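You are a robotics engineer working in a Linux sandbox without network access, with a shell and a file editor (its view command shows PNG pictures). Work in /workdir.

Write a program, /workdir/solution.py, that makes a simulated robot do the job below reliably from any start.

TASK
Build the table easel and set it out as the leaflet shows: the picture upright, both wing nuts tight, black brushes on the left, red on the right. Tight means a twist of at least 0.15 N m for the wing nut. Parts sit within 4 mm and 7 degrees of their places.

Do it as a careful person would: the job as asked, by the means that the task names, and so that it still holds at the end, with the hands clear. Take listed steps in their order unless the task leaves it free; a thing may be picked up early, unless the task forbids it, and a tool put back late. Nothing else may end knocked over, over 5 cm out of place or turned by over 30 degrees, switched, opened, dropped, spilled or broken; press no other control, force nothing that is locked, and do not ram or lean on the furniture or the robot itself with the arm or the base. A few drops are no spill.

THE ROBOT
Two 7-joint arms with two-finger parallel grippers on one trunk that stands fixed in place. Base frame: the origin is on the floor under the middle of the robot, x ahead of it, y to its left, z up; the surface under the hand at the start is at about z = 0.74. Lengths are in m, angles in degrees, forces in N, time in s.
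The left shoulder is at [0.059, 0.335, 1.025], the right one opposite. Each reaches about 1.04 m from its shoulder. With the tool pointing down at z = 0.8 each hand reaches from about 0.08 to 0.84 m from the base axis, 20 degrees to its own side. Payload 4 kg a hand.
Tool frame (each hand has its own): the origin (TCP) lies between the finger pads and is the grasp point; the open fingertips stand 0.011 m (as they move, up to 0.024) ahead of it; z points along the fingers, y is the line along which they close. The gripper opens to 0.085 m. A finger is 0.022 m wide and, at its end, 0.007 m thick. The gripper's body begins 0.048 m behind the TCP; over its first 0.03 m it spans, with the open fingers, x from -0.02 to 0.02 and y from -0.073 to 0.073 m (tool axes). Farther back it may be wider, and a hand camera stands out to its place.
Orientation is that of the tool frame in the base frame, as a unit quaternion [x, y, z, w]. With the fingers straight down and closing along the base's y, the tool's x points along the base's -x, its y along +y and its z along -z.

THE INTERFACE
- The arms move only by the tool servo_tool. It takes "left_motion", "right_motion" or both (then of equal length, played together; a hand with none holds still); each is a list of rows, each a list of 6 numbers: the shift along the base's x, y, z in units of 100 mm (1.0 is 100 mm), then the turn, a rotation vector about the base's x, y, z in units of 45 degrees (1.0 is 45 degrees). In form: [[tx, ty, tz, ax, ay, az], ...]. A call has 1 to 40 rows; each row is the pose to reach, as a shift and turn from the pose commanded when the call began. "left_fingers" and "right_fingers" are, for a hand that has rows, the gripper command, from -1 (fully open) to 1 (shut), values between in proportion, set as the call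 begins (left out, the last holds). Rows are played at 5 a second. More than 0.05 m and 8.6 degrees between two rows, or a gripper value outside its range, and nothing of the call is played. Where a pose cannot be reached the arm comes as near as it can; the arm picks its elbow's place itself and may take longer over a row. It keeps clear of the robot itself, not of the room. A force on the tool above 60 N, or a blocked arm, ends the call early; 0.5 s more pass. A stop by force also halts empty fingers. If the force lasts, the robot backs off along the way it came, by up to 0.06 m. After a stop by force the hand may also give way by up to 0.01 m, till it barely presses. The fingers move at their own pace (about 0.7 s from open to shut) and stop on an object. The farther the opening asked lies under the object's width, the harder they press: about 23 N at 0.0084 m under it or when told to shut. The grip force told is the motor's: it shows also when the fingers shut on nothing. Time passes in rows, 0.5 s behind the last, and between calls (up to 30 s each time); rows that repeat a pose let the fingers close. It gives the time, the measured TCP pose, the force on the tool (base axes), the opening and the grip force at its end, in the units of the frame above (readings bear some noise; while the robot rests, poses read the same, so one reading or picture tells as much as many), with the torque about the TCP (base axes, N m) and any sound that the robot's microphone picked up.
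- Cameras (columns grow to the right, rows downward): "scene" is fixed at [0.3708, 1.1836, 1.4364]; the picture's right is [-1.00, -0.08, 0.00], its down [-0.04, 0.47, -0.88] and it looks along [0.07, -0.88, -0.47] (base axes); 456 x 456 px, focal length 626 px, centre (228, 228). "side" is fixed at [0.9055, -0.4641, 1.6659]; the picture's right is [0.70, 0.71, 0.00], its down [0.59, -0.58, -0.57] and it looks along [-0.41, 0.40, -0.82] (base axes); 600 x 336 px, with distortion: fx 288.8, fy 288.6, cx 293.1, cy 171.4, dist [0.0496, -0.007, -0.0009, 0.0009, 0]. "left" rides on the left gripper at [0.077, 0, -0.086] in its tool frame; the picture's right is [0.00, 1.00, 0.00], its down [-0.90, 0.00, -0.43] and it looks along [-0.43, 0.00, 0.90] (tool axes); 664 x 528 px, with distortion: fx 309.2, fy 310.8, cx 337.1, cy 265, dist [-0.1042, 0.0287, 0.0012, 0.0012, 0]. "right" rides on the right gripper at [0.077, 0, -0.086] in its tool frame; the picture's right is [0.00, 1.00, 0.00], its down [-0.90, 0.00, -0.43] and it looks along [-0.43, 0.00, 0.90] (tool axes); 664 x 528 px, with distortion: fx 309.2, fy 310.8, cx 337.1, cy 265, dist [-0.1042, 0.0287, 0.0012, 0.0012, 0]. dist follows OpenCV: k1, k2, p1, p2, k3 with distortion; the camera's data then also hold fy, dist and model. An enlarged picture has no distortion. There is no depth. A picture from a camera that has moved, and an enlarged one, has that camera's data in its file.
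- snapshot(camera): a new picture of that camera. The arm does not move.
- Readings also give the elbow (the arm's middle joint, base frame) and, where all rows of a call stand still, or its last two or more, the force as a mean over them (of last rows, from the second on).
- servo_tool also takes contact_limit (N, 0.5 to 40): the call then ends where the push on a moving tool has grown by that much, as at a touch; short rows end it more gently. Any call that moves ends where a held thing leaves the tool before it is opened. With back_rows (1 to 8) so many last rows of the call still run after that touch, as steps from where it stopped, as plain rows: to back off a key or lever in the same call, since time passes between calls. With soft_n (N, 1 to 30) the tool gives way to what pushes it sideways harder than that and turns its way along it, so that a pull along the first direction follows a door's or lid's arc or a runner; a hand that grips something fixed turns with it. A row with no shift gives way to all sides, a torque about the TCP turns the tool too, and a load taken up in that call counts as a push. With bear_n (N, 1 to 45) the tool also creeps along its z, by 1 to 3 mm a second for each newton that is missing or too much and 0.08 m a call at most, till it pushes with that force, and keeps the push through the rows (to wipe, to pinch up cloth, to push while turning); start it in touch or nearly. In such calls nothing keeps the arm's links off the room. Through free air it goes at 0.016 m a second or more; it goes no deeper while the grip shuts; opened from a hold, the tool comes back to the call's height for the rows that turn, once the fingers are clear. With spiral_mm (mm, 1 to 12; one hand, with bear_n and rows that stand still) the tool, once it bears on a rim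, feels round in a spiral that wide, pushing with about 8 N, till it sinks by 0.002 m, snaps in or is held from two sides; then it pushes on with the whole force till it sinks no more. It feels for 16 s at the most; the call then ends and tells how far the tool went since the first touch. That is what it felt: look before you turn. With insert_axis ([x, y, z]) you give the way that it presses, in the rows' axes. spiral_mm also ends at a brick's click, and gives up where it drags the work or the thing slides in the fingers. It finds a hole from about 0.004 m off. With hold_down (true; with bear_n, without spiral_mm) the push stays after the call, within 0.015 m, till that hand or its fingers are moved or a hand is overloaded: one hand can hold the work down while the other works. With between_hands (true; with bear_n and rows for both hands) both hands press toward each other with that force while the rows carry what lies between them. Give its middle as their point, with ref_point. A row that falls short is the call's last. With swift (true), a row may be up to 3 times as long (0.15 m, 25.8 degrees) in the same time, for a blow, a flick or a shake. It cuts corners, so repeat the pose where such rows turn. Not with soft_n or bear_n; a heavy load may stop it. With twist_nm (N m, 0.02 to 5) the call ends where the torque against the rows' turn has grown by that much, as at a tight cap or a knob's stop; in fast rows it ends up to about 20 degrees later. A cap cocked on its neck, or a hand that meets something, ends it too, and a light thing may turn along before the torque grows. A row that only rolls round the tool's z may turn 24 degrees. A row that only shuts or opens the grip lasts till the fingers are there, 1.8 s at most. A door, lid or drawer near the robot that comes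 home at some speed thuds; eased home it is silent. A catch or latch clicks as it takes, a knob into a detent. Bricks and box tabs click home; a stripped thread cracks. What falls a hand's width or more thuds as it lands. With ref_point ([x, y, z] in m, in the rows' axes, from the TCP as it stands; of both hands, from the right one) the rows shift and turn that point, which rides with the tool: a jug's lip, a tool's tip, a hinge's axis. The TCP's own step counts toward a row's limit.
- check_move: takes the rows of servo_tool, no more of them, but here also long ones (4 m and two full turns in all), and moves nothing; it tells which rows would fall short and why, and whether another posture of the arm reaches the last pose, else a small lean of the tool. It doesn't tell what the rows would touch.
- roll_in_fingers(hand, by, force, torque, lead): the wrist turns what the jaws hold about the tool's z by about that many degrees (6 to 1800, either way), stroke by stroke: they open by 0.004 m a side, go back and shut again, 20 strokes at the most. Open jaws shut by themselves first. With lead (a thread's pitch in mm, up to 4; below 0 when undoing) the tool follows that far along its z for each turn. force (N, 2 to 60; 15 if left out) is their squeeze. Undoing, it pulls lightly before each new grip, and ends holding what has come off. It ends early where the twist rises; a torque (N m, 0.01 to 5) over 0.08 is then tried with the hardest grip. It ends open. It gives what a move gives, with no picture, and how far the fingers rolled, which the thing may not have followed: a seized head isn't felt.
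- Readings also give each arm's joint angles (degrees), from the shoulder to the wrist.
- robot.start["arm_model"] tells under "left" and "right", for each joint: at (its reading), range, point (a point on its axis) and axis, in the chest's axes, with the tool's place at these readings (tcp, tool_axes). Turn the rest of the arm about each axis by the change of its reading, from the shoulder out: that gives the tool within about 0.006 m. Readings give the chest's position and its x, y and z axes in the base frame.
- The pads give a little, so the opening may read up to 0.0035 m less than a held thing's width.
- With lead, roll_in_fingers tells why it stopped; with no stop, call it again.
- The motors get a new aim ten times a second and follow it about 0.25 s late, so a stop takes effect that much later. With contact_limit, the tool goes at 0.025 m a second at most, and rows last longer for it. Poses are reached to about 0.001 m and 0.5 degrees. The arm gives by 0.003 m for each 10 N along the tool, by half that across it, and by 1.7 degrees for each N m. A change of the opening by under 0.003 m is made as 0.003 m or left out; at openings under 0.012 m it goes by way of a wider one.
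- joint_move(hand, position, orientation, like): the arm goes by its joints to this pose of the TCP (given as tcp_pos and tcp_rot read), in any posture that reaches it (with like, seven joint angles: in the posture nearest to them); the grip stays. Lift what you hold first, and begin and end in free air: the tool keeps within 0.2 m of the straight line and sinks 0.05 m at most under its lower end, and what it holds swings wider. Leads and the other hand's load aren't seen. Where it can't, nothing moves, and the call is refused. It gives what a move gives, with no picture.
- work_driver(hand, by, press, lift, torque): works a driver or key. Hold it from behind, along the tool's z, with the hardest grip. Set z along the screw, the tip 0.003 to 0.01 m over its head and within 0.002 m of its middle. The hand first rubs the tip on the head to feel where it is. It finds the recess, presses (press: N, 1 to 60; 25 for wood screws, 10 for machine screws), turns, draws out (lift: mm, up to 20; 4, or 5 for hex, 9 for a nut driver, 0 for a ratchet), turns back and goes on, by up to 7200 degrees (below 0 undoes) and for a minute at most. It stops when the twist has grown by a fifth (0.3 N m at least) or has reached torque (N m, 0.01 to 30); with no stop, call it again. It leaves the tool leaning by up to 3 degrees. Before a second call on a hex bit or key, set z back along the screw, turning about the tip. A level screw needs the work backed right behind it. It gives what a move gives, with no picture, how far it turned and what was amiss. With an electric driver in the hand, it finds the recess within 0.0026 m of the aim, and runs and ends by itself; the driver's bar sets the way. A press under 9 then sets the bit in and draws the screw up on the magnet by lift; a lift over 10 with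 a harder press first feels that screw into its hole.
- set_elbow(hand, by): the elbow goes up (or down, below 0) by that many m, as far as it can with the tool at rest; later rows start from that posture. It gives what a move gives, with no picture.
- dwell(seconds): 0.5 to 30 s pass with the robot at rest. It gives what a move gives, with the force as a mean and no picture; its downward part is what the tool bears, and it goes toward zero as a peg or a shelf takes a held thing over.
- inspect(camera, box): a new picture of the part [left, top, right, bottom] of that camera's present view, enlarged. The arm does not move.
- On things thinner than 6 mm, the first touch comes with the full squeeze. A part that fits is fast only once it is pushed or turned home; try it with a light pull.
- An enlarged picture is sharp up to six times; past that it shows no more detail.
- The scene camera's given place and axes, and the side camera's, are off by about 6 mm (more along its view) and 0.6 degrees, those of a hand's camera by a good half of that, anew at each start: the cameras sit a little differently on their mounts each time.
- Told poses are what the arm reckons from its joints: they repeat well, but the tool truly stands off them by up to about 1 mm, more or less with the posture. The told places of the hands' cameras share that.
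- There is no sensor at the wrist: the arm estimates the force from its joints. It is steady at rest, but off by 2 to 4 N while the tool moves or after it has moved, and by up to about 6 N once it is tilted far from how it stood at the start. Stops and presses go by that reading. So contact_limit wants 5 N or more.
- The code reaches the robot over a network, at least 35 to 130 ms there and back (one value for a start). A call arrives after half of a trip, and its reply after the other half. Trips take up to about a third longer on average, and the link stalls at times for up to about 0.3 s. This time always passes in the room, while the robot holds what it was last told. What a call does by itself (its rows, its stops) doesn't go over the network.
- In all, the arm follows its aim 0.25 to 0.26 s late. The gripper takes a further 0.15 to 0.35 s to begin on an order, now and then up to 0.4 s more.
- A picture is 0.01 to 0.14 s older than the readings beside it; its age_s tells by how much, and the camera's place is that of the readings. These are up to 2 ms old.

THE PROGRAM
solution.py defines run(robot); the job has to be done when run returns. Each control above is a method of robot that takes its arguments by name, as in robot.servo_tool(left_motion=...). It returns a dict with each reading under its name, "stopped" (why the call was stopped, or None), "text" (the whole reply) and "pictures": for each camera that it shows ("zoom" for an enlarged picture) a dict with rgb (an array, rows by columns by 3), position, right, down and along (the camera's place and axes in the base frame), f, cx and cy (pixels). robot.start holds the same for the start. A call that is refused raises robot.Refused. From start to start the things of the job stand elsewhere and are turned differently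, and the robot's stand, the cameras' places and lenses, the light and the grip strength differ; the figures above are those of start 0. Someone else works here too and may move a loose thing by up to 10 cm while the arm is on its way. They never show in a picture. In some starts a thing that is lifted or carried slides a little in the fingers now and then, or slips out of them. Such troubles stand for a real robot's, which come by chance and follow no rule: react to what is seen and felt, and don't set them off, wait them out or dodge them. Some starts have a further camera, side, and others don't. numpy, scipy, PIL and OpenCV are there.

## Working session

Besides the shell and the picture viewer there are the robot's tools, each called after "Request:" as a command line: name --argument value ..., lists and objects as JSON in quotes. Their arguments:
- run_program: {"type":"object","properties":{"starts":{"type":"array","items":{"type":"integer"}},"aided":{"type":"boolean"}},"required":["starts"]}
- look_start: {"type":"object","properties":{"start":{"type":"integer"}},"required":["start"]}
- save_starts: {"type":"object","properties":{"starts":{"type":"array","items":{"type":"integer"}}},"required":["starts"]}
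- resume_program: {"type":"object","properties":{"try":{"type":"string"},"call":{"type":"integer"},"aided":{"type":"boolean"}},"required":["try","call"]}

Start 0 reads:
time: 0.0
left_tcp_pos: [0.5081, 0.1906, 0.9947]
left_tcp_rot: [0.0, 1.0, 0.0, 0.0]
left_ft_force: [0.0, 0.0, 0.0]
left_ft_torque: [0.0, 0.0, 0.0]
left_opening: 0.0853
left_gripper_force: 0.0
left_joint angles: [-7.4, 29.5, -39.4, 84.0, 19.1, 73.3, 146.2]
left_elbow: [0.2609, 0.363, 1.3929]
right_tcp_pos: [0.4179, -0.1917, 1.0881]
right_tcp_rot: [0.0, 1.0, 0.001, 0.001]
right_ft_force: [0.0, 0.0, 0.0]
right_ft_torque: [0.0, 0.0, 0.0]
right_opening: 0.0853
right_gripper_force: 0.1
right_joint angles: [-16.2, 15.0, -48.5, 86.7, 11.2, 83.3, 147.4]
right_elbow: [0.1579, -0.3659, 1.432]
chest position: [-0.0, -0.0001, 1.0247]
chest axes: [[1.0, 0.0004, 0.0], [-0.0004, 1.0, 0.0], [0.0, 0.0, 1.0]]
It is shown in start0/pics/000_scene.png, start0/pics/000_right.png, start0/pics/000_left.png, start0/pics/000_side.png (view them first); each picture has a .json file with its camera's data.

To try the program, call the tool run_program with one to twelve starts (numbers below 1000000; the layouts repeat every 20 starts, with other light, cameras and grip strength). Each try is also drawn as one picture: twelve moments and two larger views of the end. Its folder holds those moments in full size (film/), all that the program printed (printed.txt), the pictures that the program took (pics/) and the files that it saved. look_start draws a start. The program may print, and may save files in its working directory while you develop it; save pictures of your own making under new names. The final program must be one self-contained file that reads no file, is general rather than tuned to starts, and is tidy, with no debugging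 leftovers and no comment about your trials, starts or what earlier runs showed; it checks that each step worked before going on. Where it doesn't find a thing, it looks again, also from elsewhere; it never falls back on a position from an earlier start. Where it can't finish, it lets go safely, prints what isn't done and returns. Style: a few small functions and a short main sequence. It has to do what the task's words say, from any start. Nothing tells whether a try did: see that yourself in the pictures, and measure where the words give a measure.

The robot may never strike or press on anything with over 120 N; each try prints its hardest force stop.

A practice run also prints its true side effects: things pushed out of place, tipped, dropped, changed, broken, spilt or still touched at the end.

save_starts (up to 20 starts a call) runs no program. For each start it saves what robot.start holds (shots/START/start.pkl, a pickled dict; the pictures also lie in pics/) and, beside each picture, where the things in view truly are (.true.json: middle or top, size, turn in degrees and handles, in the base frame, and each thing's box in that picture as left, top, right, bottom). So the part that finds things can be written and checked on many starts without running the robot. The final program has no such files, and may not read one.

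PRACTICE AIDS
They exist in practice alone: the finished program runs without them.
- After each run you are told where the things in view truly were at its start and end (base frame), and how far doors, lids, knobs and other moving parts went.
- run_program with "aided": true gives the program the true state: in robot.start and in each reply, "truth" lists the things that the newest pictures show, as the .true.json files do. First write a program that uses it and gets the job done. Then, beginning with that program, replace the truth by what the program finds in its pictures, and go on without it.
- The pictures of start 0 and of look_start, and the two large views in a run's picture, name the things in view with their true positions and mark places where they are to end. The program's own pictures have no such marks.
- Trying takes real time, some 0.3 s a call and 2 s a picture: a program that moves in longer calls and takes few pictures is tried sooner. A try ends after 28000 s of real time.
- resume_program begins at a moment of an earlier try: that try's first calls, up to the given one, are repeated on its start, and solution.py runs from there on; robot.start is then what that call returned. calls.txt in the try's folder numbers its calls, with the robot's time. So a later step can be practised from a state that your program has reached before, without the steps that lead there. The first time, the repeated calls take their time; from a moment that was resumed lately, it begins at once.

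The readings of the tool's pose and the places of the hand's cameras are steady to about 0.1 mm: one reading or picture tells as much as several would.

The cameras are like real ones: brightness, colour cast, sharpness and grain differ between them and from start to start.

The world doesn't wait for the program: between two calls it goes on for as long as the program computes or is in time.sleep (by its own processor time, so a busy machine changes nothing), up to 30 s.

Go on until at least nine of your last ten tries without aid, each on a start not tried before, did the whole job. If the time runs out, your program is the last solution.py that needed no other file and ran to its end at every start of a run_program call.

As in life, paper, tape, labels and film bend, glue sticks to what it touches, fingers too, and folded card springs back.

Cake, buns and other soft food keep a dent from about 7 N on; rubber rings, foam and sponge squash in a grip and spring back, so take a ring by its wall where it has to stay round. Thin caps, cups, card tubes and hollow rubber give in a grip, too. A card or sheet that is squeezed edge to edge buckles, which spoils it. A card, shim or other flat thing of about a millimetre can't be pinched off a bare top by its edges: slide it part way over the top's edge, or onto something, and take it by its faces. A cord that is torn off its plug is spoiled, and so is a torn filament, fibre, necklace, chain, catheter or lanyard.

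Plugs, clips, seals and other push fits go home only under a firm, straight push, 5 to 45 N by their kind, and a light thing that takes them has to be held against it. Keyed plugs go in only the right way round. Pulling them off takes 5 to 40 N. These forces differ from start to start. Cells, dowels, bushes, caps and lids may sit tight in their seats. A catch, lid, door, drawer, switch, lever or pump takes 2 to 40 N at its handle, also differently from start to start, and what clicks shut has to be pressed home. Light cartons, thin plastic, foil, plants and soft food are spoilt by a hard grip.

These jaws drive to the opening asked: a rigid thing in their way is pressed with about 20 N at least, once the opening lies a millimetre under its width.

```bash
cd /workdir; ls -laR . | head -60; cat start0/pics/*.json; nproc; free -g; python3 -V
```

```text
.:
total 16
drwxr-xr-x  4 agent agent 4096 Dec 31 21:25 .
drwxr-xr-x 22 root  root  4096 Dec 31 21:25 ..
drwxr-xr-x  2 agent agent 4096 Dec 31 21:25 pics
drwxr-xr-x  3 agent agent 4096 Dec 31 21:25 start0

./pics:
total 8
drwxr-xr-x 2 agent agent 4096 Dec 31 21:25 .
drwxr-xr-x 4 agent agent 4096 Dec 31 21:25 ..

./start0:
total 12
drwxr-xr-x 3 agent agent 4096 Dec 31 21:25 .
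drwxr-xr-x 4 agent agent 4096 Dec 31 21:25 ..
drwxr-xr-x 2 agent agent 4096 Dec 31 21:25 pics

./start0/pics:
total 1656
drwxr-xr-x 2 agent agent   4096 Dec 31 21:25 .
drwxr-xr-x 3 agent agent   4096 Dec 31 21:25 ..
-rw-r--r-- 1 agent agent    273 Jan  1  1970 000_left.json
-rw-r--r-- 1 agent agent 512506 Jan  1  1970 000_left.png
-rw-r--r-- 1 agent agent    271 Jan  1  1970 000_right.json
-rw-r--r-- 1 agent agent 514393 Jan  1  1970 000_right.png
-rw-r--r-- 1 agent agent    199 Jan  1  1970 000_scene.json
-rw-r--r-- 1 agent agent 307226 Jan  1  1970 000_scene.png
-rw-r--r-- 1 agent agent    275 Jan  1  1970 000_side.json
-rw-r--r-- 1 agent agent 324182 Jan  1  1970 000_side.png
{"position": [0.4315, 0.1913, 1.0809], "right": [-0.0007, 1.0, 0.0008], "down": [0.9031, 0.0003, 0.4294], "along": [0.4294, 0.0009, -0.9031], "f": 309.2, "cx": 337.1, "cy": 265.0, "fy": 310.8, "dist": [-0.1042, 0.0287, 0.0012, 0.0012, 0], "model": "radial", "age_s": 0.021}{"position": [0.341, -0.1909, 1.1741], "right": [-0.0008, 1.0, 0.0015], "down": [0.9029, -0.0, 0.4298], "along": [0.4298, 0.0017, -0.9029], "f": 309.2, "cx": 337.1, "cy": 265.0, "fy": 310.8, "dist": [-0.1042, 0.0287, 0.0012, 0.0012, 0], "model": "radial", "age_s": 0.041}{"position": [0.3708, 1.1836, 1.4364], "right": [-0.9971, -0.0764, 0.0], "down": [-0.0361, 0.4704, -0.8817], "along": [0.0674, -0.8791, -0.4718], "f": 626.4, "cx": 228.0, "cy": 228.0, "age_s": 0.071}{"position": [0.9055, -0.4641, 1.6659], "right": [0.6997, 0.7145, 0.0], "down": [0.5883, -0.5761, -0.5674], "along": [-0.4054, 0.397, -0.8235], "f": 288.8, "cx": 293.1, "cy": 171.4, "fy": 288.6, "dist": [0.0496, -0.007, -0.0009, 0.0009, 0], "model": "radial", "age_s": 0.104}2
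               total        used        free      shared  buff/cache   available
Mem:               3           0           3           0           0           3
Swap:              0           0           0
Python 3.13.15
```

View /workdir/start0/pics/000_scene.png

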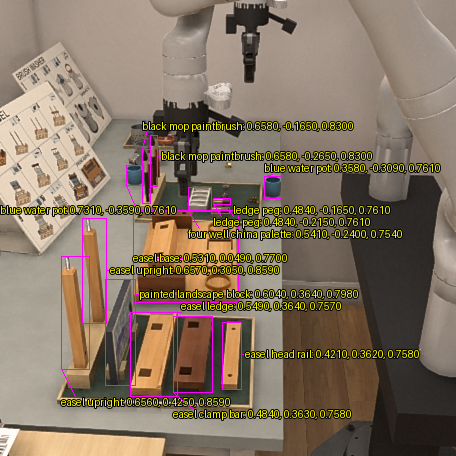

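View /workdir/start0/pics/000_right.png

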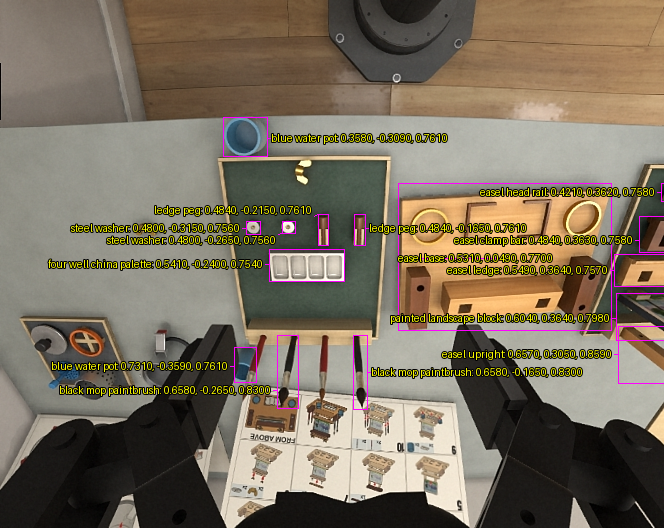

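View /workdir/start0/pics/000_left.png

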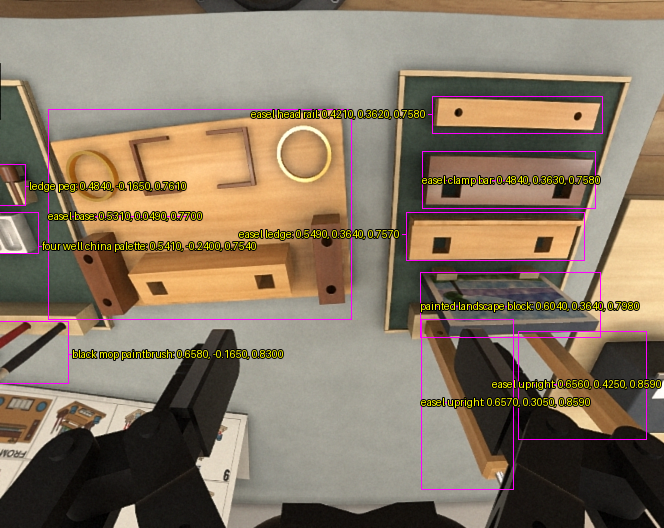

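View /workdir/start0/pics/000_side.png

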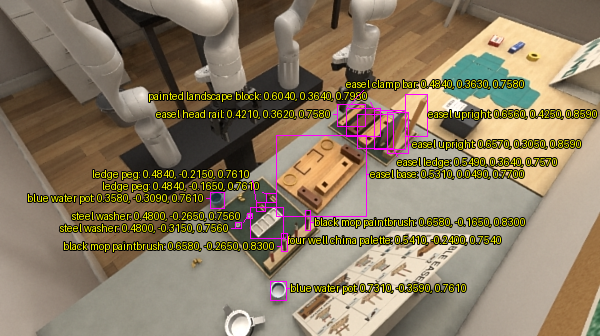

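Request:
save_starts --starts '[0,1,2,3,4,5,6,7,8,9,10,11,12,13,14,15,16,17,18,19]'

```text
shots/0: start.pkl, pics/000_scene.true.json, pics/000_right.true.json, pics/000_left.true.json, pics/000_side.true.json
shots/1: start.pkl, pics/000_scene.true.json, pics/000_right.true.json, pics/000_left.true.json, pics/000_side.true.json
shots/2: start.pkl, pics/000_scene.true.json, pics/000_right.true.json, pics/000_left.true.json, pics/000_side.true.json
shots/3: start.pkl, pics/000_scene.true.json, pics/000_right.true.json, pics/000_left.true.json, pics/000_side.true.json
shots/4: start.pkl, pics/000_scene.true.json, pics/000_right.true.json, pics/000_left.true.json, pics/000_side.true.json
shots/5: start.pkl, pics/000_scene.true.json, pics/000_right.true.json, pics/000_left.true.json, pics/000_side.true.json
shots/6: start.pkl, pics/000_scene.true.json, pics/000_right.true.json, pics/000_left.true.json, pics/000_side.true.json
shots/7: start.pkl, pics/000_scene.true.json, pics/000_right.true.json, pics/000_left.true.json, pics/000_side.true.json
shots/8: start.pkl, pics/000_scene.true.json, pics/000_right.true.json, pics/000_left.true.json, pics/000_side.true.json
shots/9: start.pkl, pics/000_scene.true.json, pics/000_right.true.json, pics/000_left.true.json, pics/000_side.true.json
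shots/10: start.pkl, pics/000_scene.true.json, pics/000_right.true.json, pics/000_left.true.json, pics/000_side.true.json
shots/11: start.pkl, pics/000_scene.true.json, pics/000_right.true.json, pics/000_left.true.json, pics/000_side.true.json
shots/12: start.pkl, pics/000_scene.true.json, pics/000_right.true.json, pics/000_left.true.json, pics/000_side.true.json
shots/13: start.pkl, pics/000_scene.true.json, pics/000_right.true.json, pics/000_left.true.json, pics/000_side.true.json
shots/14: start.pkl, pics/000_scene.true.json, pics/000_right.true.json, pics/000_left.true.json, pics/000_side.true.json
shots/15: start.pkl, pics/000_scene.true.json, pics/000_right.true.json, pics/000_left.true.json, pics/000_side.true.json
shots/16: start.pkl, pics/000_scene.true.json, pics/000_right.true.json, pics/000_left.true.json, pics/000_side.true.json
shots/17: start.pkl, pics/000_scene.true.json, pics/000_right.true.json, pics/000_left.true.json, pics/000_side.true.json
shots/18: start.pkl, pics/000_scene.true.json, pics/000_right.true.json, pics/000_left.true.json, pics/000_side.true.json
shots/19: start.pkl, pics/000_scene.true.json, pics/000_right.true.json, pics/000_left.true.json, pics/000_side.true.json
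```

```bash
cd /workdir; ls shots/0 shots/0/pics; for c in scene right left side; do echo $c; cat shots/0/pics/000_$c.true.json; echo; done; python3 -c "
import pickle
d=pickle.load(open('shots/0/start.pkl','rb'))
for k,v in d.items():
    if k=='pictures':
        for c,p in v.items(): print(c,{a:(b if a!='rgb' else b.shape) for a,b in p.items()})
    else: print(k,v)
"
```

```text
shots/0:
pics
start.pkl

shots/0/pics:
000_left.json
000_left.png
000_left.true.json
000_right.json
000_right.png
000_right.true.json
000_scene.json
000_scene.png
000_scene.true.json
000_side.json
000_side.png
000_side.true.json
scene
{"time_s": 0.0, "things": [{"name": "easel base", "centre": [0.531, 0.049, 0.77], "size": [0.3, 0.2, 0.059], "yaw": -86.0, "tilt": 0, "foot_top_z": [0.74, 0.799], "box": [133, 210, 238, 302]}, {"name": "easel upright", "centre": [0.656, 0.425, 0.859], "size": [0.018, 0.018, 0.226], "yaw": -89.0, "tilt": 0, "foot_top_z": [0.746, 0.972], "box": [61, 256, 89, 369]}, {"name": "ledge peg", "centre": [0.484, -0.165, 0.761], "size": [0.014, 0.014, 0.042], "yaw": -90.0, "tilt": 90, "foot_top_z": [0.754, 0.768], "box": [211, 207, 229, 213]}, {"name": "steel washer", "centre": [0.48, -0.265, 0.756], "size": [0.018, 0.018, 0.002], "yaw": -90.0, "tilt": 0, "foot_top_z": [0.755, 0.757]}, {"name": "blue water pot", "centre": [0.358, -0.309, 0.761], "size": [0.044, 0.044, 0.042], "yaw": 43.0, "tilt": 0, "foot_top_z": [0.74, 0.782], "box": [264, 176, 281, 198]}, {"name": "easel upright", "centre": [0.657, 0.305, 0.859], "size": [0.018, 0.018, 0.226], "yaw": -89.0, "tilt": 0, "foot_top_z": [0.746, 0.972], "box": [82, 218, 106, 323]}, {"name": "ledge peg", "centre": [0.484, -0.215, 0.761], "size": [0.014, 0.014, 0.042], "yaw": -90.0, "tilt": 90, "foot_top_z": [0.754, 0.768], "box":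 [213, 198, 230, 204]}, {"name": "steel washer", "centre": [0.48, -0.315, 0.756], "size": [0.018, 0.018, 0.002], "yaw": -90.0, "tilt": 0, "foot_top_z": [0.755, 0.757]}, {"name": "blue water pot", "centre": [0.731, -0.359, 0.761], "size": [0.044, 0.044, 0.042], "yaw": 106.0, "tilt": 0, "foot_top_z": [0.74, 0.782], "box": [126, 165, 143, 185]}, {"name": "easel ledge", "centre": [0.549, 0.364, 0.757], "size": [0.19, 0.048, 0.023], "yaw": -89.0, "tilt": 0, "foot_top_z": [0.746, 0.769], "box": [130, 312, 177, 396]}, {"name": "painted landscape block", "centre": [0.604, 0.364, 0.798], "size": [0.148, 0.012, 0.105], "yaw": -89.0, "tilt": 0, "foot_top_z": [0.746, 0.851], "box": [105, 279, 135, 385]}, {"name": "easel clamp bar", "centre": [0.484, 0.363, 0.758], "size": [0.17, 0.048, 0.021], "yaw": -89.0, "tilt": 0, "foot_top_z": [0.748, 0.769], "box": [173, 316, 212, 392]}, {"name": "easel head rail", "centre": [0.421, 0.362, 0.758], "size": [0.16, 0.024, 0.01], "yaw": -89.0, "tilt": 0, "foot_top_z": [0.753, 0.763], "box": [222, 322, 241, 389]}, {"name": "four well china palette", "centre": [0.541, -0.24, 0.754], "size": [0.11, 0.046, 0.016], "yaw": -90.0, "tilt": 0, "foot_top_z": [0.746, 0.762], "box": [188, 187, 211, 211]}, {"name": "black mop paintbrush", "centre": [0.658, -0.165, 0.83], "size": [0.012, 0.012, 0.168], "yaw": -90.0, "tilt": 0, "foot_top_z": [0.746, 0.914], "box": [142, 149, 150, 203]}, {"name": "black mop paintbrush", "centre": [0.658, -0.265, 0.83], "size": [0.012, 0.012, 0.168], "yaw": -90.0, "tilt": 0, "foot_top_z": [0.746, 0.914], "box": [150, 135, 157, 186]}]}
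right
{"time_s": 0.0, "things": [{"name": "easel base", "centre": [0.531, 0.049, 0.77], "size": [0.3, 0.2, 0.059], "yaw": -86.0, "tilt": 0, "foot_top_z": [0.74, 0.799], "box": [398, 183, 611, 330]}, {"name": "easel upright", "centre": [0.656, 0.425, 0.859], "size": [0.018, 0.018, 0.226], "yaw": -89.0, "tilt": 0, "foot_top_z": [0.746, 0.972]}, {"name": "ledge peg", "centre": [0.484, -0.165, 0.761], "size": [0.014, 0.014, 0.042], "yaw": -90.0, "tilt": 90, "foot_top_z": [0.754, 0.768], "box": [354, 214, 365, 245]}, {"name": "steel washer", "centre": [0.48, -0.265, 0.756], "size": [0.018, 0.018, 0.002], "yaw": -90.0, "tilt": 0, "foot_top_z": [0.755, 0.757], "box": [282, 221, 295, 233]}, {"name": "blue water pot", "centre": [0.358, -0.309, 0.761], "size": [0.044, 0.044, 0.042], "yaw": 43.0, "tilt": 0, "foot_top_z": [0.74, 0.782], "box": [223, 117, 267, 156]}, {"name": "easel upright", "centre": [0.657, 0.305, 0.859], "size": [0.018, 0.018, 0.226], "yaw": -89.0, "tilt": 0, "foot_top_z": [0.746, 0.972], "box": [618, 326, 679, 383]}, {"name": "ledge peg", "centre": [0.484, -0.215, 0.761], "size": [0.014, 0.014, 0.042], "yaw": -90.0, "tilt": 90, "foot_top_z": [0.754, 0.768], "box": [318, 214, 328, 245]}, {"name": "steel washer", "centre": [0.48, -0.315, 0.756], "size": [0.018, 0.018, 0.002], "yaw": -90.0, "tilt": 0, "foot_top_z": [0.755, 0.757], "box": [246, 221, 260, 234]}, {"name": "blue water pot", "centre": [0.731, -0.359, 0.761], "size": [0.044, 0.044, 0.042], "yaw": 106.0, "tilt": 0, "foot_top_z": [0.74, 0.782], "box": [234, 347, 256, 382]}, {"name": "easel ledge", "centre": [0.549, 0.364, 0.757], "size": [0.19, 0.048, 0.023], "yaw": -89.0, "tilt": 0, "foot_top_z": [0.746, 0.769], "box": [614, 254, 679, 286]}, {"name": "painted landscape block", "centre": [0.604, 0.364, 0.798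], "size": [0.148, 0.012, 0.105], "yaw": -89.0, "tilt": 0, "foot_top_z": [0.746, 0.851], "box": [616, 293, 679, 340]}, {"name": "easel clamp bar", "centre": [0.484, 0.363, 0.758], "size": [0.17, 0.048, 0.021], "yaw": -89.0, "tilt": 0, "foot_top_z": [0.748, 0.769], "box": [639, 216, 679, 252]}, {"name": "easel head rail", "centre": [0.421, 0.362, 0.758], "size": [0.16, 0.024, 0.01], "yaw": -89.0, "tilt": 0, "foot_top_z": [0.753, 0.763], "box": [661, 183, 679, 201]}, {"name": "four well china palette", "centre": [0.541, -0.24, 0.754], "size": [0.11, 0.046, 0.016], "yaw": -90.0, "tilt": 0, "foot_top_z": [0.746, 0.762], "box": [269, 249, 344, 281]}, {"name": "black mop paintbrush", "centre": [0.658, -0.165, 0.83], "size": [0.012, 0.012, 0.168], "yaw": -90.0, "tilt": 0, "foot_top_z": [0.746, 0.914], "box": [353, 335, 367, 409]}, {"name": "black mop paintbrush", "centre": [0.658, -0.265, 0.83], "size": [0.012, 0.012, 0.168], "yaw": -90.0, "tilt": 0, "foot_top_z": [0.746, 0.914], "box": [277, 335, 298, 408]}]}
left
{"time_s": 0.0, "things": [{"name": "easel base", "centre": [0.531, 0.049, 0.77], "size": [0.3, 0.2, 0.059], "yaw": -86.0, "tilt": 0, "foot_top_z": [0.74, 0.799], "box": [48, 109, 351, 319]}, {"name": "easel upright", "centre": [0.656, 0.425, 0.859], "size": [0.018, 0.018, 0.226], "yaw": -89.0, "tilt": 0, "foot_top_z": [0.746, 0.972], "box": [518, 331, 646, 439]}, {"name": "ledge peg", "centre": [0.484, -0.165, 0.761], "size": [0.014, 0.014, 0.042], "yaw": -90.0, "tilt": 90, "foot_top_z": [0.754, 0.768], "box": [-1, 164, 25, 205]}, {"name": "steel washer", "centre": [0.48, -0.265, 0.756], "size": [0.018, 0.018, 0.002], "yaw": -90.0, "tilt": 0, "foot_top_z": [0.755, 0.757]}, {"name": "blue water pot", "centre": [0.358, -0.309, 0.761], "size": [0.044, 0.044, 0.042], "yaw":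 43.0, "tilt": 0, "foot_top_z": [0.74, 0.782]}, {"name": "easel upright", "centre": [0.657, 0.305, 0.859], "size": [0.018, 0.018, 0.226], "yaw": -89.0, "tilt": 0, "foot_top_z": [0.746, 0.972], "box": [421, 319, 513, 489]}, {"name": "ledge peg", "centre": [0.484, -0.215, 0.761], "size": [0.014, 0.014, 0.042], "yaw": -90.0, "tilt": 90, "foot_top_z": [0.754, 0.768]}, {"name": "steel washer", "centre": [0.48, -0.315, 0.756], "size": [0.018, 0.018, 0.002], "yaw": -90.0, "tilt": 0, "foot_top_z": [0.755, 0.757]}, {"name": "blue water pot", "centre": [0.731, -0.359, 0.761], "size": [0.044, 0.044, 0.042], "yaw": 106.0, "tilt": 0, "foot_top_z": [0.74, 0.782]}, {"name": "easel ledge", "centre": [0.549, 0.364, 0.757], "size": [0.19, 0.048, 0.023], "yaw": -89.0, "tilt": 0, "foot_top_z": [0.746, 0.769], "box": [406, 212, 584, 260]}, {"name": "painted landscape block", "centre": [0.604, 0.364, 0.798], "size": [0.148, 0.012, 0.105], "yaw": -89.0, "tilt": 0, "foot_top_z": [0.746, 0.851], "box": [420, 272, 600, 337]}, {"name": "easel clamp bar", "centre": [0.484, 0.363, 0.758], "size": [0.17, 0.048, 0.021], "yaw": -89.0, "tilt": 0, "foot_top_z": [0.748, 0.769], "box": [422, 151, 595, 208]}, {"name": "easel head rail", "centre": [0.421, 0.362, 0.758], "size": [0.16, 0.024, 0.01], "yaw": -89.0, "tilt": 0, "foot_top_z": [0.753, 0.763], "box": [432, 96, 602, 133]}, {"name": "four well china palette", "centre": [0.541, -0.24, 0.754], "size": [0.11, 0.046, 0.016], "yaw": -90.0, "tilt": 0, "foot_top_z": [0.746, 0.762], "box": [-2, 212, 38, 253]}, {"name": "black mop paintbrush", "centre": [0.658, -0.165, 0.83], "size": [0.012, 0.012, 0.168], "yaw": -90.0, "tilt": 0, "foot_top_z": [0.746, 0.914], "box": [-2, 321, 68, 383]}, {"name": "black mop paintbrush", "centre": [0.658, -0.265, 0.83], "size":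 [0.012, 0.012, 0.168], "yaw": -90.0, "tilt": 0, "foot_top_z": [0.746, 0.914]}]}
side
{"time_s": 0.0, "things": [{"name": "easel base", "centre": [0.531, 0.049, 0.77], "size": [0.3, 0.2, 0.059], "yaw": -86.0, "tilt": 0, "foot_top_z": [0.74, 0.799], "box": [276, 135, 366, 216]}, {"name": "easel upright", "centre": [0.656, 0.425, 0.859], "size": [0.018, 0.018, 0.226], "yaw": -89.0, "tilt": 0, "foot_top_z": [0.746, 0.972], "box": [405, 94, 427, 136]}, {"name": "ledge peg", "centre": [0.484, -0.165, 0.761], "size": [0.014, 0.014, 0.042], "yaw": -90.0, "tilt": 90, "foot_top_z": [0.754, 0.768], "box": [266, 193, 276, 202]}, {"name": "steel washer", "centre": [0.48, -0.265, 0.756], "size": [0.018, 0.018, 0.002], "yaw": -90.0, "tilt": 0, "foot_top_z": [0.755, 0.757], "box": [247, 213, 252, 218]}, {"name": "blue water pot", "centre": [0.358, -0.309, 0.761], "size": [0.044, 0.044, 0.042], "yaw": 43.0, "tilt": 0, "foot_top_z": [0.74, 0.782], "box": [210, 192, 224, 208]}, {"name": "easel upright", "centre": [0.657, 0.305, 0.859], "size": [0.018, 0.018, 0.226], "yaw": -89.0, "tilt": 0, "foot_top_z": [0.746, 0.972], "box": [387, 112, 408, 153]}, {"name": "ledge peg", "centre": [0.484, -0.215, 0.761], "size": [0.014, 0.014, 0.042], "yaw": -90.0, "tilt": 90, "foot_top_z": [0.754, 0.768], "box": [256, 202, 265, 211]}, {"name": "steel washer", "centre": [0.48, -0.315, 0.756], "size": [0.018, 0.018, 0.002], "yaw": -90.0, "tilt": 0, "foot_top_z": [0.755, 0.757], "box": [235, 222, 241, 228]}, {"name": "blue water pot", "centre": [0.731, -0.359, 0.761], "size": [0.044, 0.044, 0.042], "yaw": 106.0, "tilt": 0, "foot_top_z": [0.74, 0.782], "box": [270, 281, 286, 300]}, {"name": "easel ledge", "centre": [0.549, 0.364, 0.757], "size": [0.19, 0.048, 0.023], "yaw": -89.0, "tilt": 0, "foot_top_z": [0.746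, 0.769], "box": [357, 114, 393, 148]}, {"name": "painted landscape block", "centre": [0.604, 0.364, 0.798], "size": [0.148, 0.012, 0.105], "yaw": -89.0, "tilt": 0, "foot_top_z": [0.746, 0.851], "box": [374, 110, 405, 149]}, {"name": "easel clamp bar", "centre": [0.484, 0.363, 0.758], "size": [0.17, 0.048, 0.021], "yaw": -89.0, "tilt": 0, "foot_top_z": [0.748, 0.769], "box": [346, 108, 380, 136]}, {"name": "easel head rail", "centre": [0.421, 0.362, 0.758], "size": [0.16, 0.024, 0.01], "yaw": -89.0, "tilt": 0, "foot_top_z": [0.753, 0.763], "box": [337, 104, 365, 126]}, {"name": "four well china palette", "centre": [0.541, -0.24, 0.754], "size": [0.11, 0.046, 0.016], "yaw": -90.0, "tilt": 0, "foot_top_z": [0.746, 0.762], "box": [250, 207, 283, 238]}, {"name": "black mop paintbrush", "centre": [0.658, -0.165, 0.83], "size": [0.012, 0.012, 0.168], "yaw": -90.0, "tilt": 0, "foot_top_z": [0.746, 0.914], "box": [305, 210, 310, 230]}, {"name": "black mop paintbrush", "centre": [0.658, -0.265, 0.83], "size": [0.012, 0.012, 0.168], "yaw": -90.0, "tilt": 0, "foot_top_z": [0.746, 0.914], "box": [281, 233, 287, 251]}]}
stopped None
text time: 0.0
left_tcp_pos: [0.5081, 0.1906, 0.9947]
left_tcp_rot: [0.0, 1.0, 0.0, 0.0]
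left_ft_force: [0.0, 0.0, 0.0]
left_ft_torque: [0.0, 0.0, 0.0]
left_opening: 0.0853
left_gripper_force: 0.0
left_joint angles: [-7.4, 29.5, -39.4, 84.0, 19.1, 73.3, 146.2]
left_elbow: [0.2609, 0.363, 1.3929]
right_tcp_pos: [0.4179, -0.1917, 1.0881]
right_tcp_rot: [0.0, 1.0, 0.001, 0.001]
right_ft_force: [0.0, 0.0, 0.0]
right_ft_torque: [0.0, 0.0, 0.0]
right_opening: 0.0853
right_gripper_force: 0.1
right_joint angles: [-16.2, 15.0, -48.5, 86.7, 11.2, 83.3, 147.4]
right_elbow: [0.1579, -0.3659, 1.432]
chest position: [-0.0, -0.0001, 1.0247]
chest axes: [[1.0, 0.0004, 0.0], [-0.0004, 1.0, 0.0], [0.0, 0.0, 1.0]]
time 0.0
left_tcp_pos [0.5081, 0.1906, 0.9947]
left_tcp_rot [0.0, 1.0, 0.0, 0.0]
left_ft_force [0.0, 0.0, 0.0]
left_ft_torque [0.0, 0.0, 0.0]
left_opening 0.0853
left_gripper_force 0.0
left_joint angles [-7.4, 29.5, -39.4, 84.0, 19.1, 73.3, 146.2]
left_elbow [0.2609, 0.363, 1.3929]
right_tcp_pos [0.4179, -0.1917, 1.0881]
right_tcp_rot [0.0, 1.0, 0.001, 0.001]
right_ft_force [0.0, 0.0, 0.0]
right_ft_torque [0.0, 0.0, 0.0]
right_opening 0.0853
right_gripper_force 0.1
right_joint angles [-16.2, 15.0, -48.5, 86.7, 11.2, 83.3, 147.4]
right_elbow [0.1579, -0.3659, 1.432]
chest position [-0.0, -0.0001, 1.0247]
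chest axes [[1.0, 0.0004, 0.0], [-0.0004, 1.0, 0.0], [0.0, 0.0, 1.0]]
scene {'position': array([0.3708, 1.1836, 1.4364]), 'right': array([-0.9971, -0.0764,  0.    ]), 'down': array([-0.0361,  0.4704, -0.8817]), 'along': array([ 0.0674, -0.8791, -0.4718]), 'f': 626.4, 'cx': 228.0, 'cy': 228.0, 'age_s': 0.071, 'rgb': (456, 456, 3)}
right {'position': array([ 0.341 , -0.1909,  1.1741]), 'right': array([-8.0e-04,  1.0e+00,  1.5e-03]), 'down': array([ 0.9029, -0.    ,  0.4298]), 'along': array([ 0.4298,  0.0017, -0.9029]), 'f': 309.2, 'cx': 337.1, 'cy': 265.0, 'fy': 310.8, 'dist': array([-0.1042,  0.0287,  0.0012,  0.0012,  0.    ]), 'model': 'radial', 'age_s': 0.041, 'rgb': (528, 664, 3)}
left {'position': array([0.4315, 0.1913, 1.0809]), 'right': array([-7.e-04,  1.e+00,  8.e-04]), 'down': array([9.031e-01, 3.000e-04, 4.294e-01]), 'along': array([ 4.294e-01,  9.000e-04, -9.031e-01]), 'f': 309.2, 'cx': 337.1, 'cy': 265.0, 'fy': 310.8, 'dist': array([-0.1042,  0.0287,  0.0012,  0.0012,  0.    ]), 'model': 'radial', 'age_s': 0.021, 'rgb': (528, 664, 3)}
side {'position': array([ 0.9055, -0.4641,  1.6659]), 'right': array([0.6997, 0.7145, 0.    ]), 'down': array([ 0.5883, -0.5761, -0.5674]), 'along': array([-0.4054,  0.397 , -0.8235]), 'f': 288.8, 'cx': 293.1, 'cy': 171.4, 'fy': 288.6, 'dist': array([ 0.0496, -0.007 , -0.0009,  0.0009,  0.    ]), 'model': 'radial', 'age_s': 0.104, 'rgb': (336, 600, 3)}
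arm_model {'left': {'at': [-7.44, 29.51, -39.36, 84.03, 19.09, 73.26, 146.24], 'range': [[-175.0, 175.0], [-126.0, 126.0], [-175.0, 175.0], [2.0, 145.0], [-175.0, 175.0], [-117.0, 117.0], [-175.0, 175.0]], 'point': [[0.06, 0.33, -0.1284], [0.0593, 0.3353, 0.0], [0.1613, 0.3551, 0.1831], [0.2612, 0.3631, 0.3681], [0.4242, 0.2469, 0.31], [0.5085, 0.1903, 0.2795], [0.5084, 0.1903, 0.112]], 'axis': [[0.0, 0.0, -1.0], [-0.1294, 0.9916, 0.0], [0.4885, 0.0638, 0.8702], [0.4472, 0.8381, -0.3124], [0.796, -0.5322, -0.2883], [0.556, 0.8312, 0.0008], [0.0002, 0.0008, -1.0]], 'slides': [False, False, False, False, False, False, False], 'tcp': [0.5084, 0.1904, -0.03], 'tool_axes': [[-1.0, 0.0003, -0.0002], [0.0003, 1.0, 0.0008], [0.0002, 0.0008, -1.0]]}, 'right': {'at': [-16.19, 14.99, -48.48, 86.69, 11.21, 83.29, 147.39], 'range': [[-175.0, 175.0], [-126.0, 126.0], [-175.0, 175.0], [2.0, 145.0], [-175.0, 175.0], [-117.0, 117.0], [-175.0, 175.0]], 'point': [[0.06, -0.33, -0.1284], [0.0585, -0.3352, 0.0], [0.109, -0.3565, 0.2032], [0.158, -0.3663, 0.4077], [0.3291, -0.2493, 0.3849], [0.4176, -0.1925, 0.3726], [0.4177, -0.1921, 0.2052]], 'axis': [[0.0, 0.0, 1.0], [0.2788, 0.9604, 0.0], [-0.2483, 0.0721, -0.966], [-0.5098, 0.8382, 0.1936], [-0.8366, -0.5355, 0.1154], [-0.539, 0.8423, 0.0004], [-0.0009, -0.0011, 1.0]], 'slides': [False, False, False, False, False, False, False], 'tcp': [0.4178, -0.192, 0.0631], 'tool_axes': [[-1.0, -0.0001, -0.0009], [-0.0001, 1.0, 0.0011], [0.0009, 0.0011, -1.0]]}}
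```

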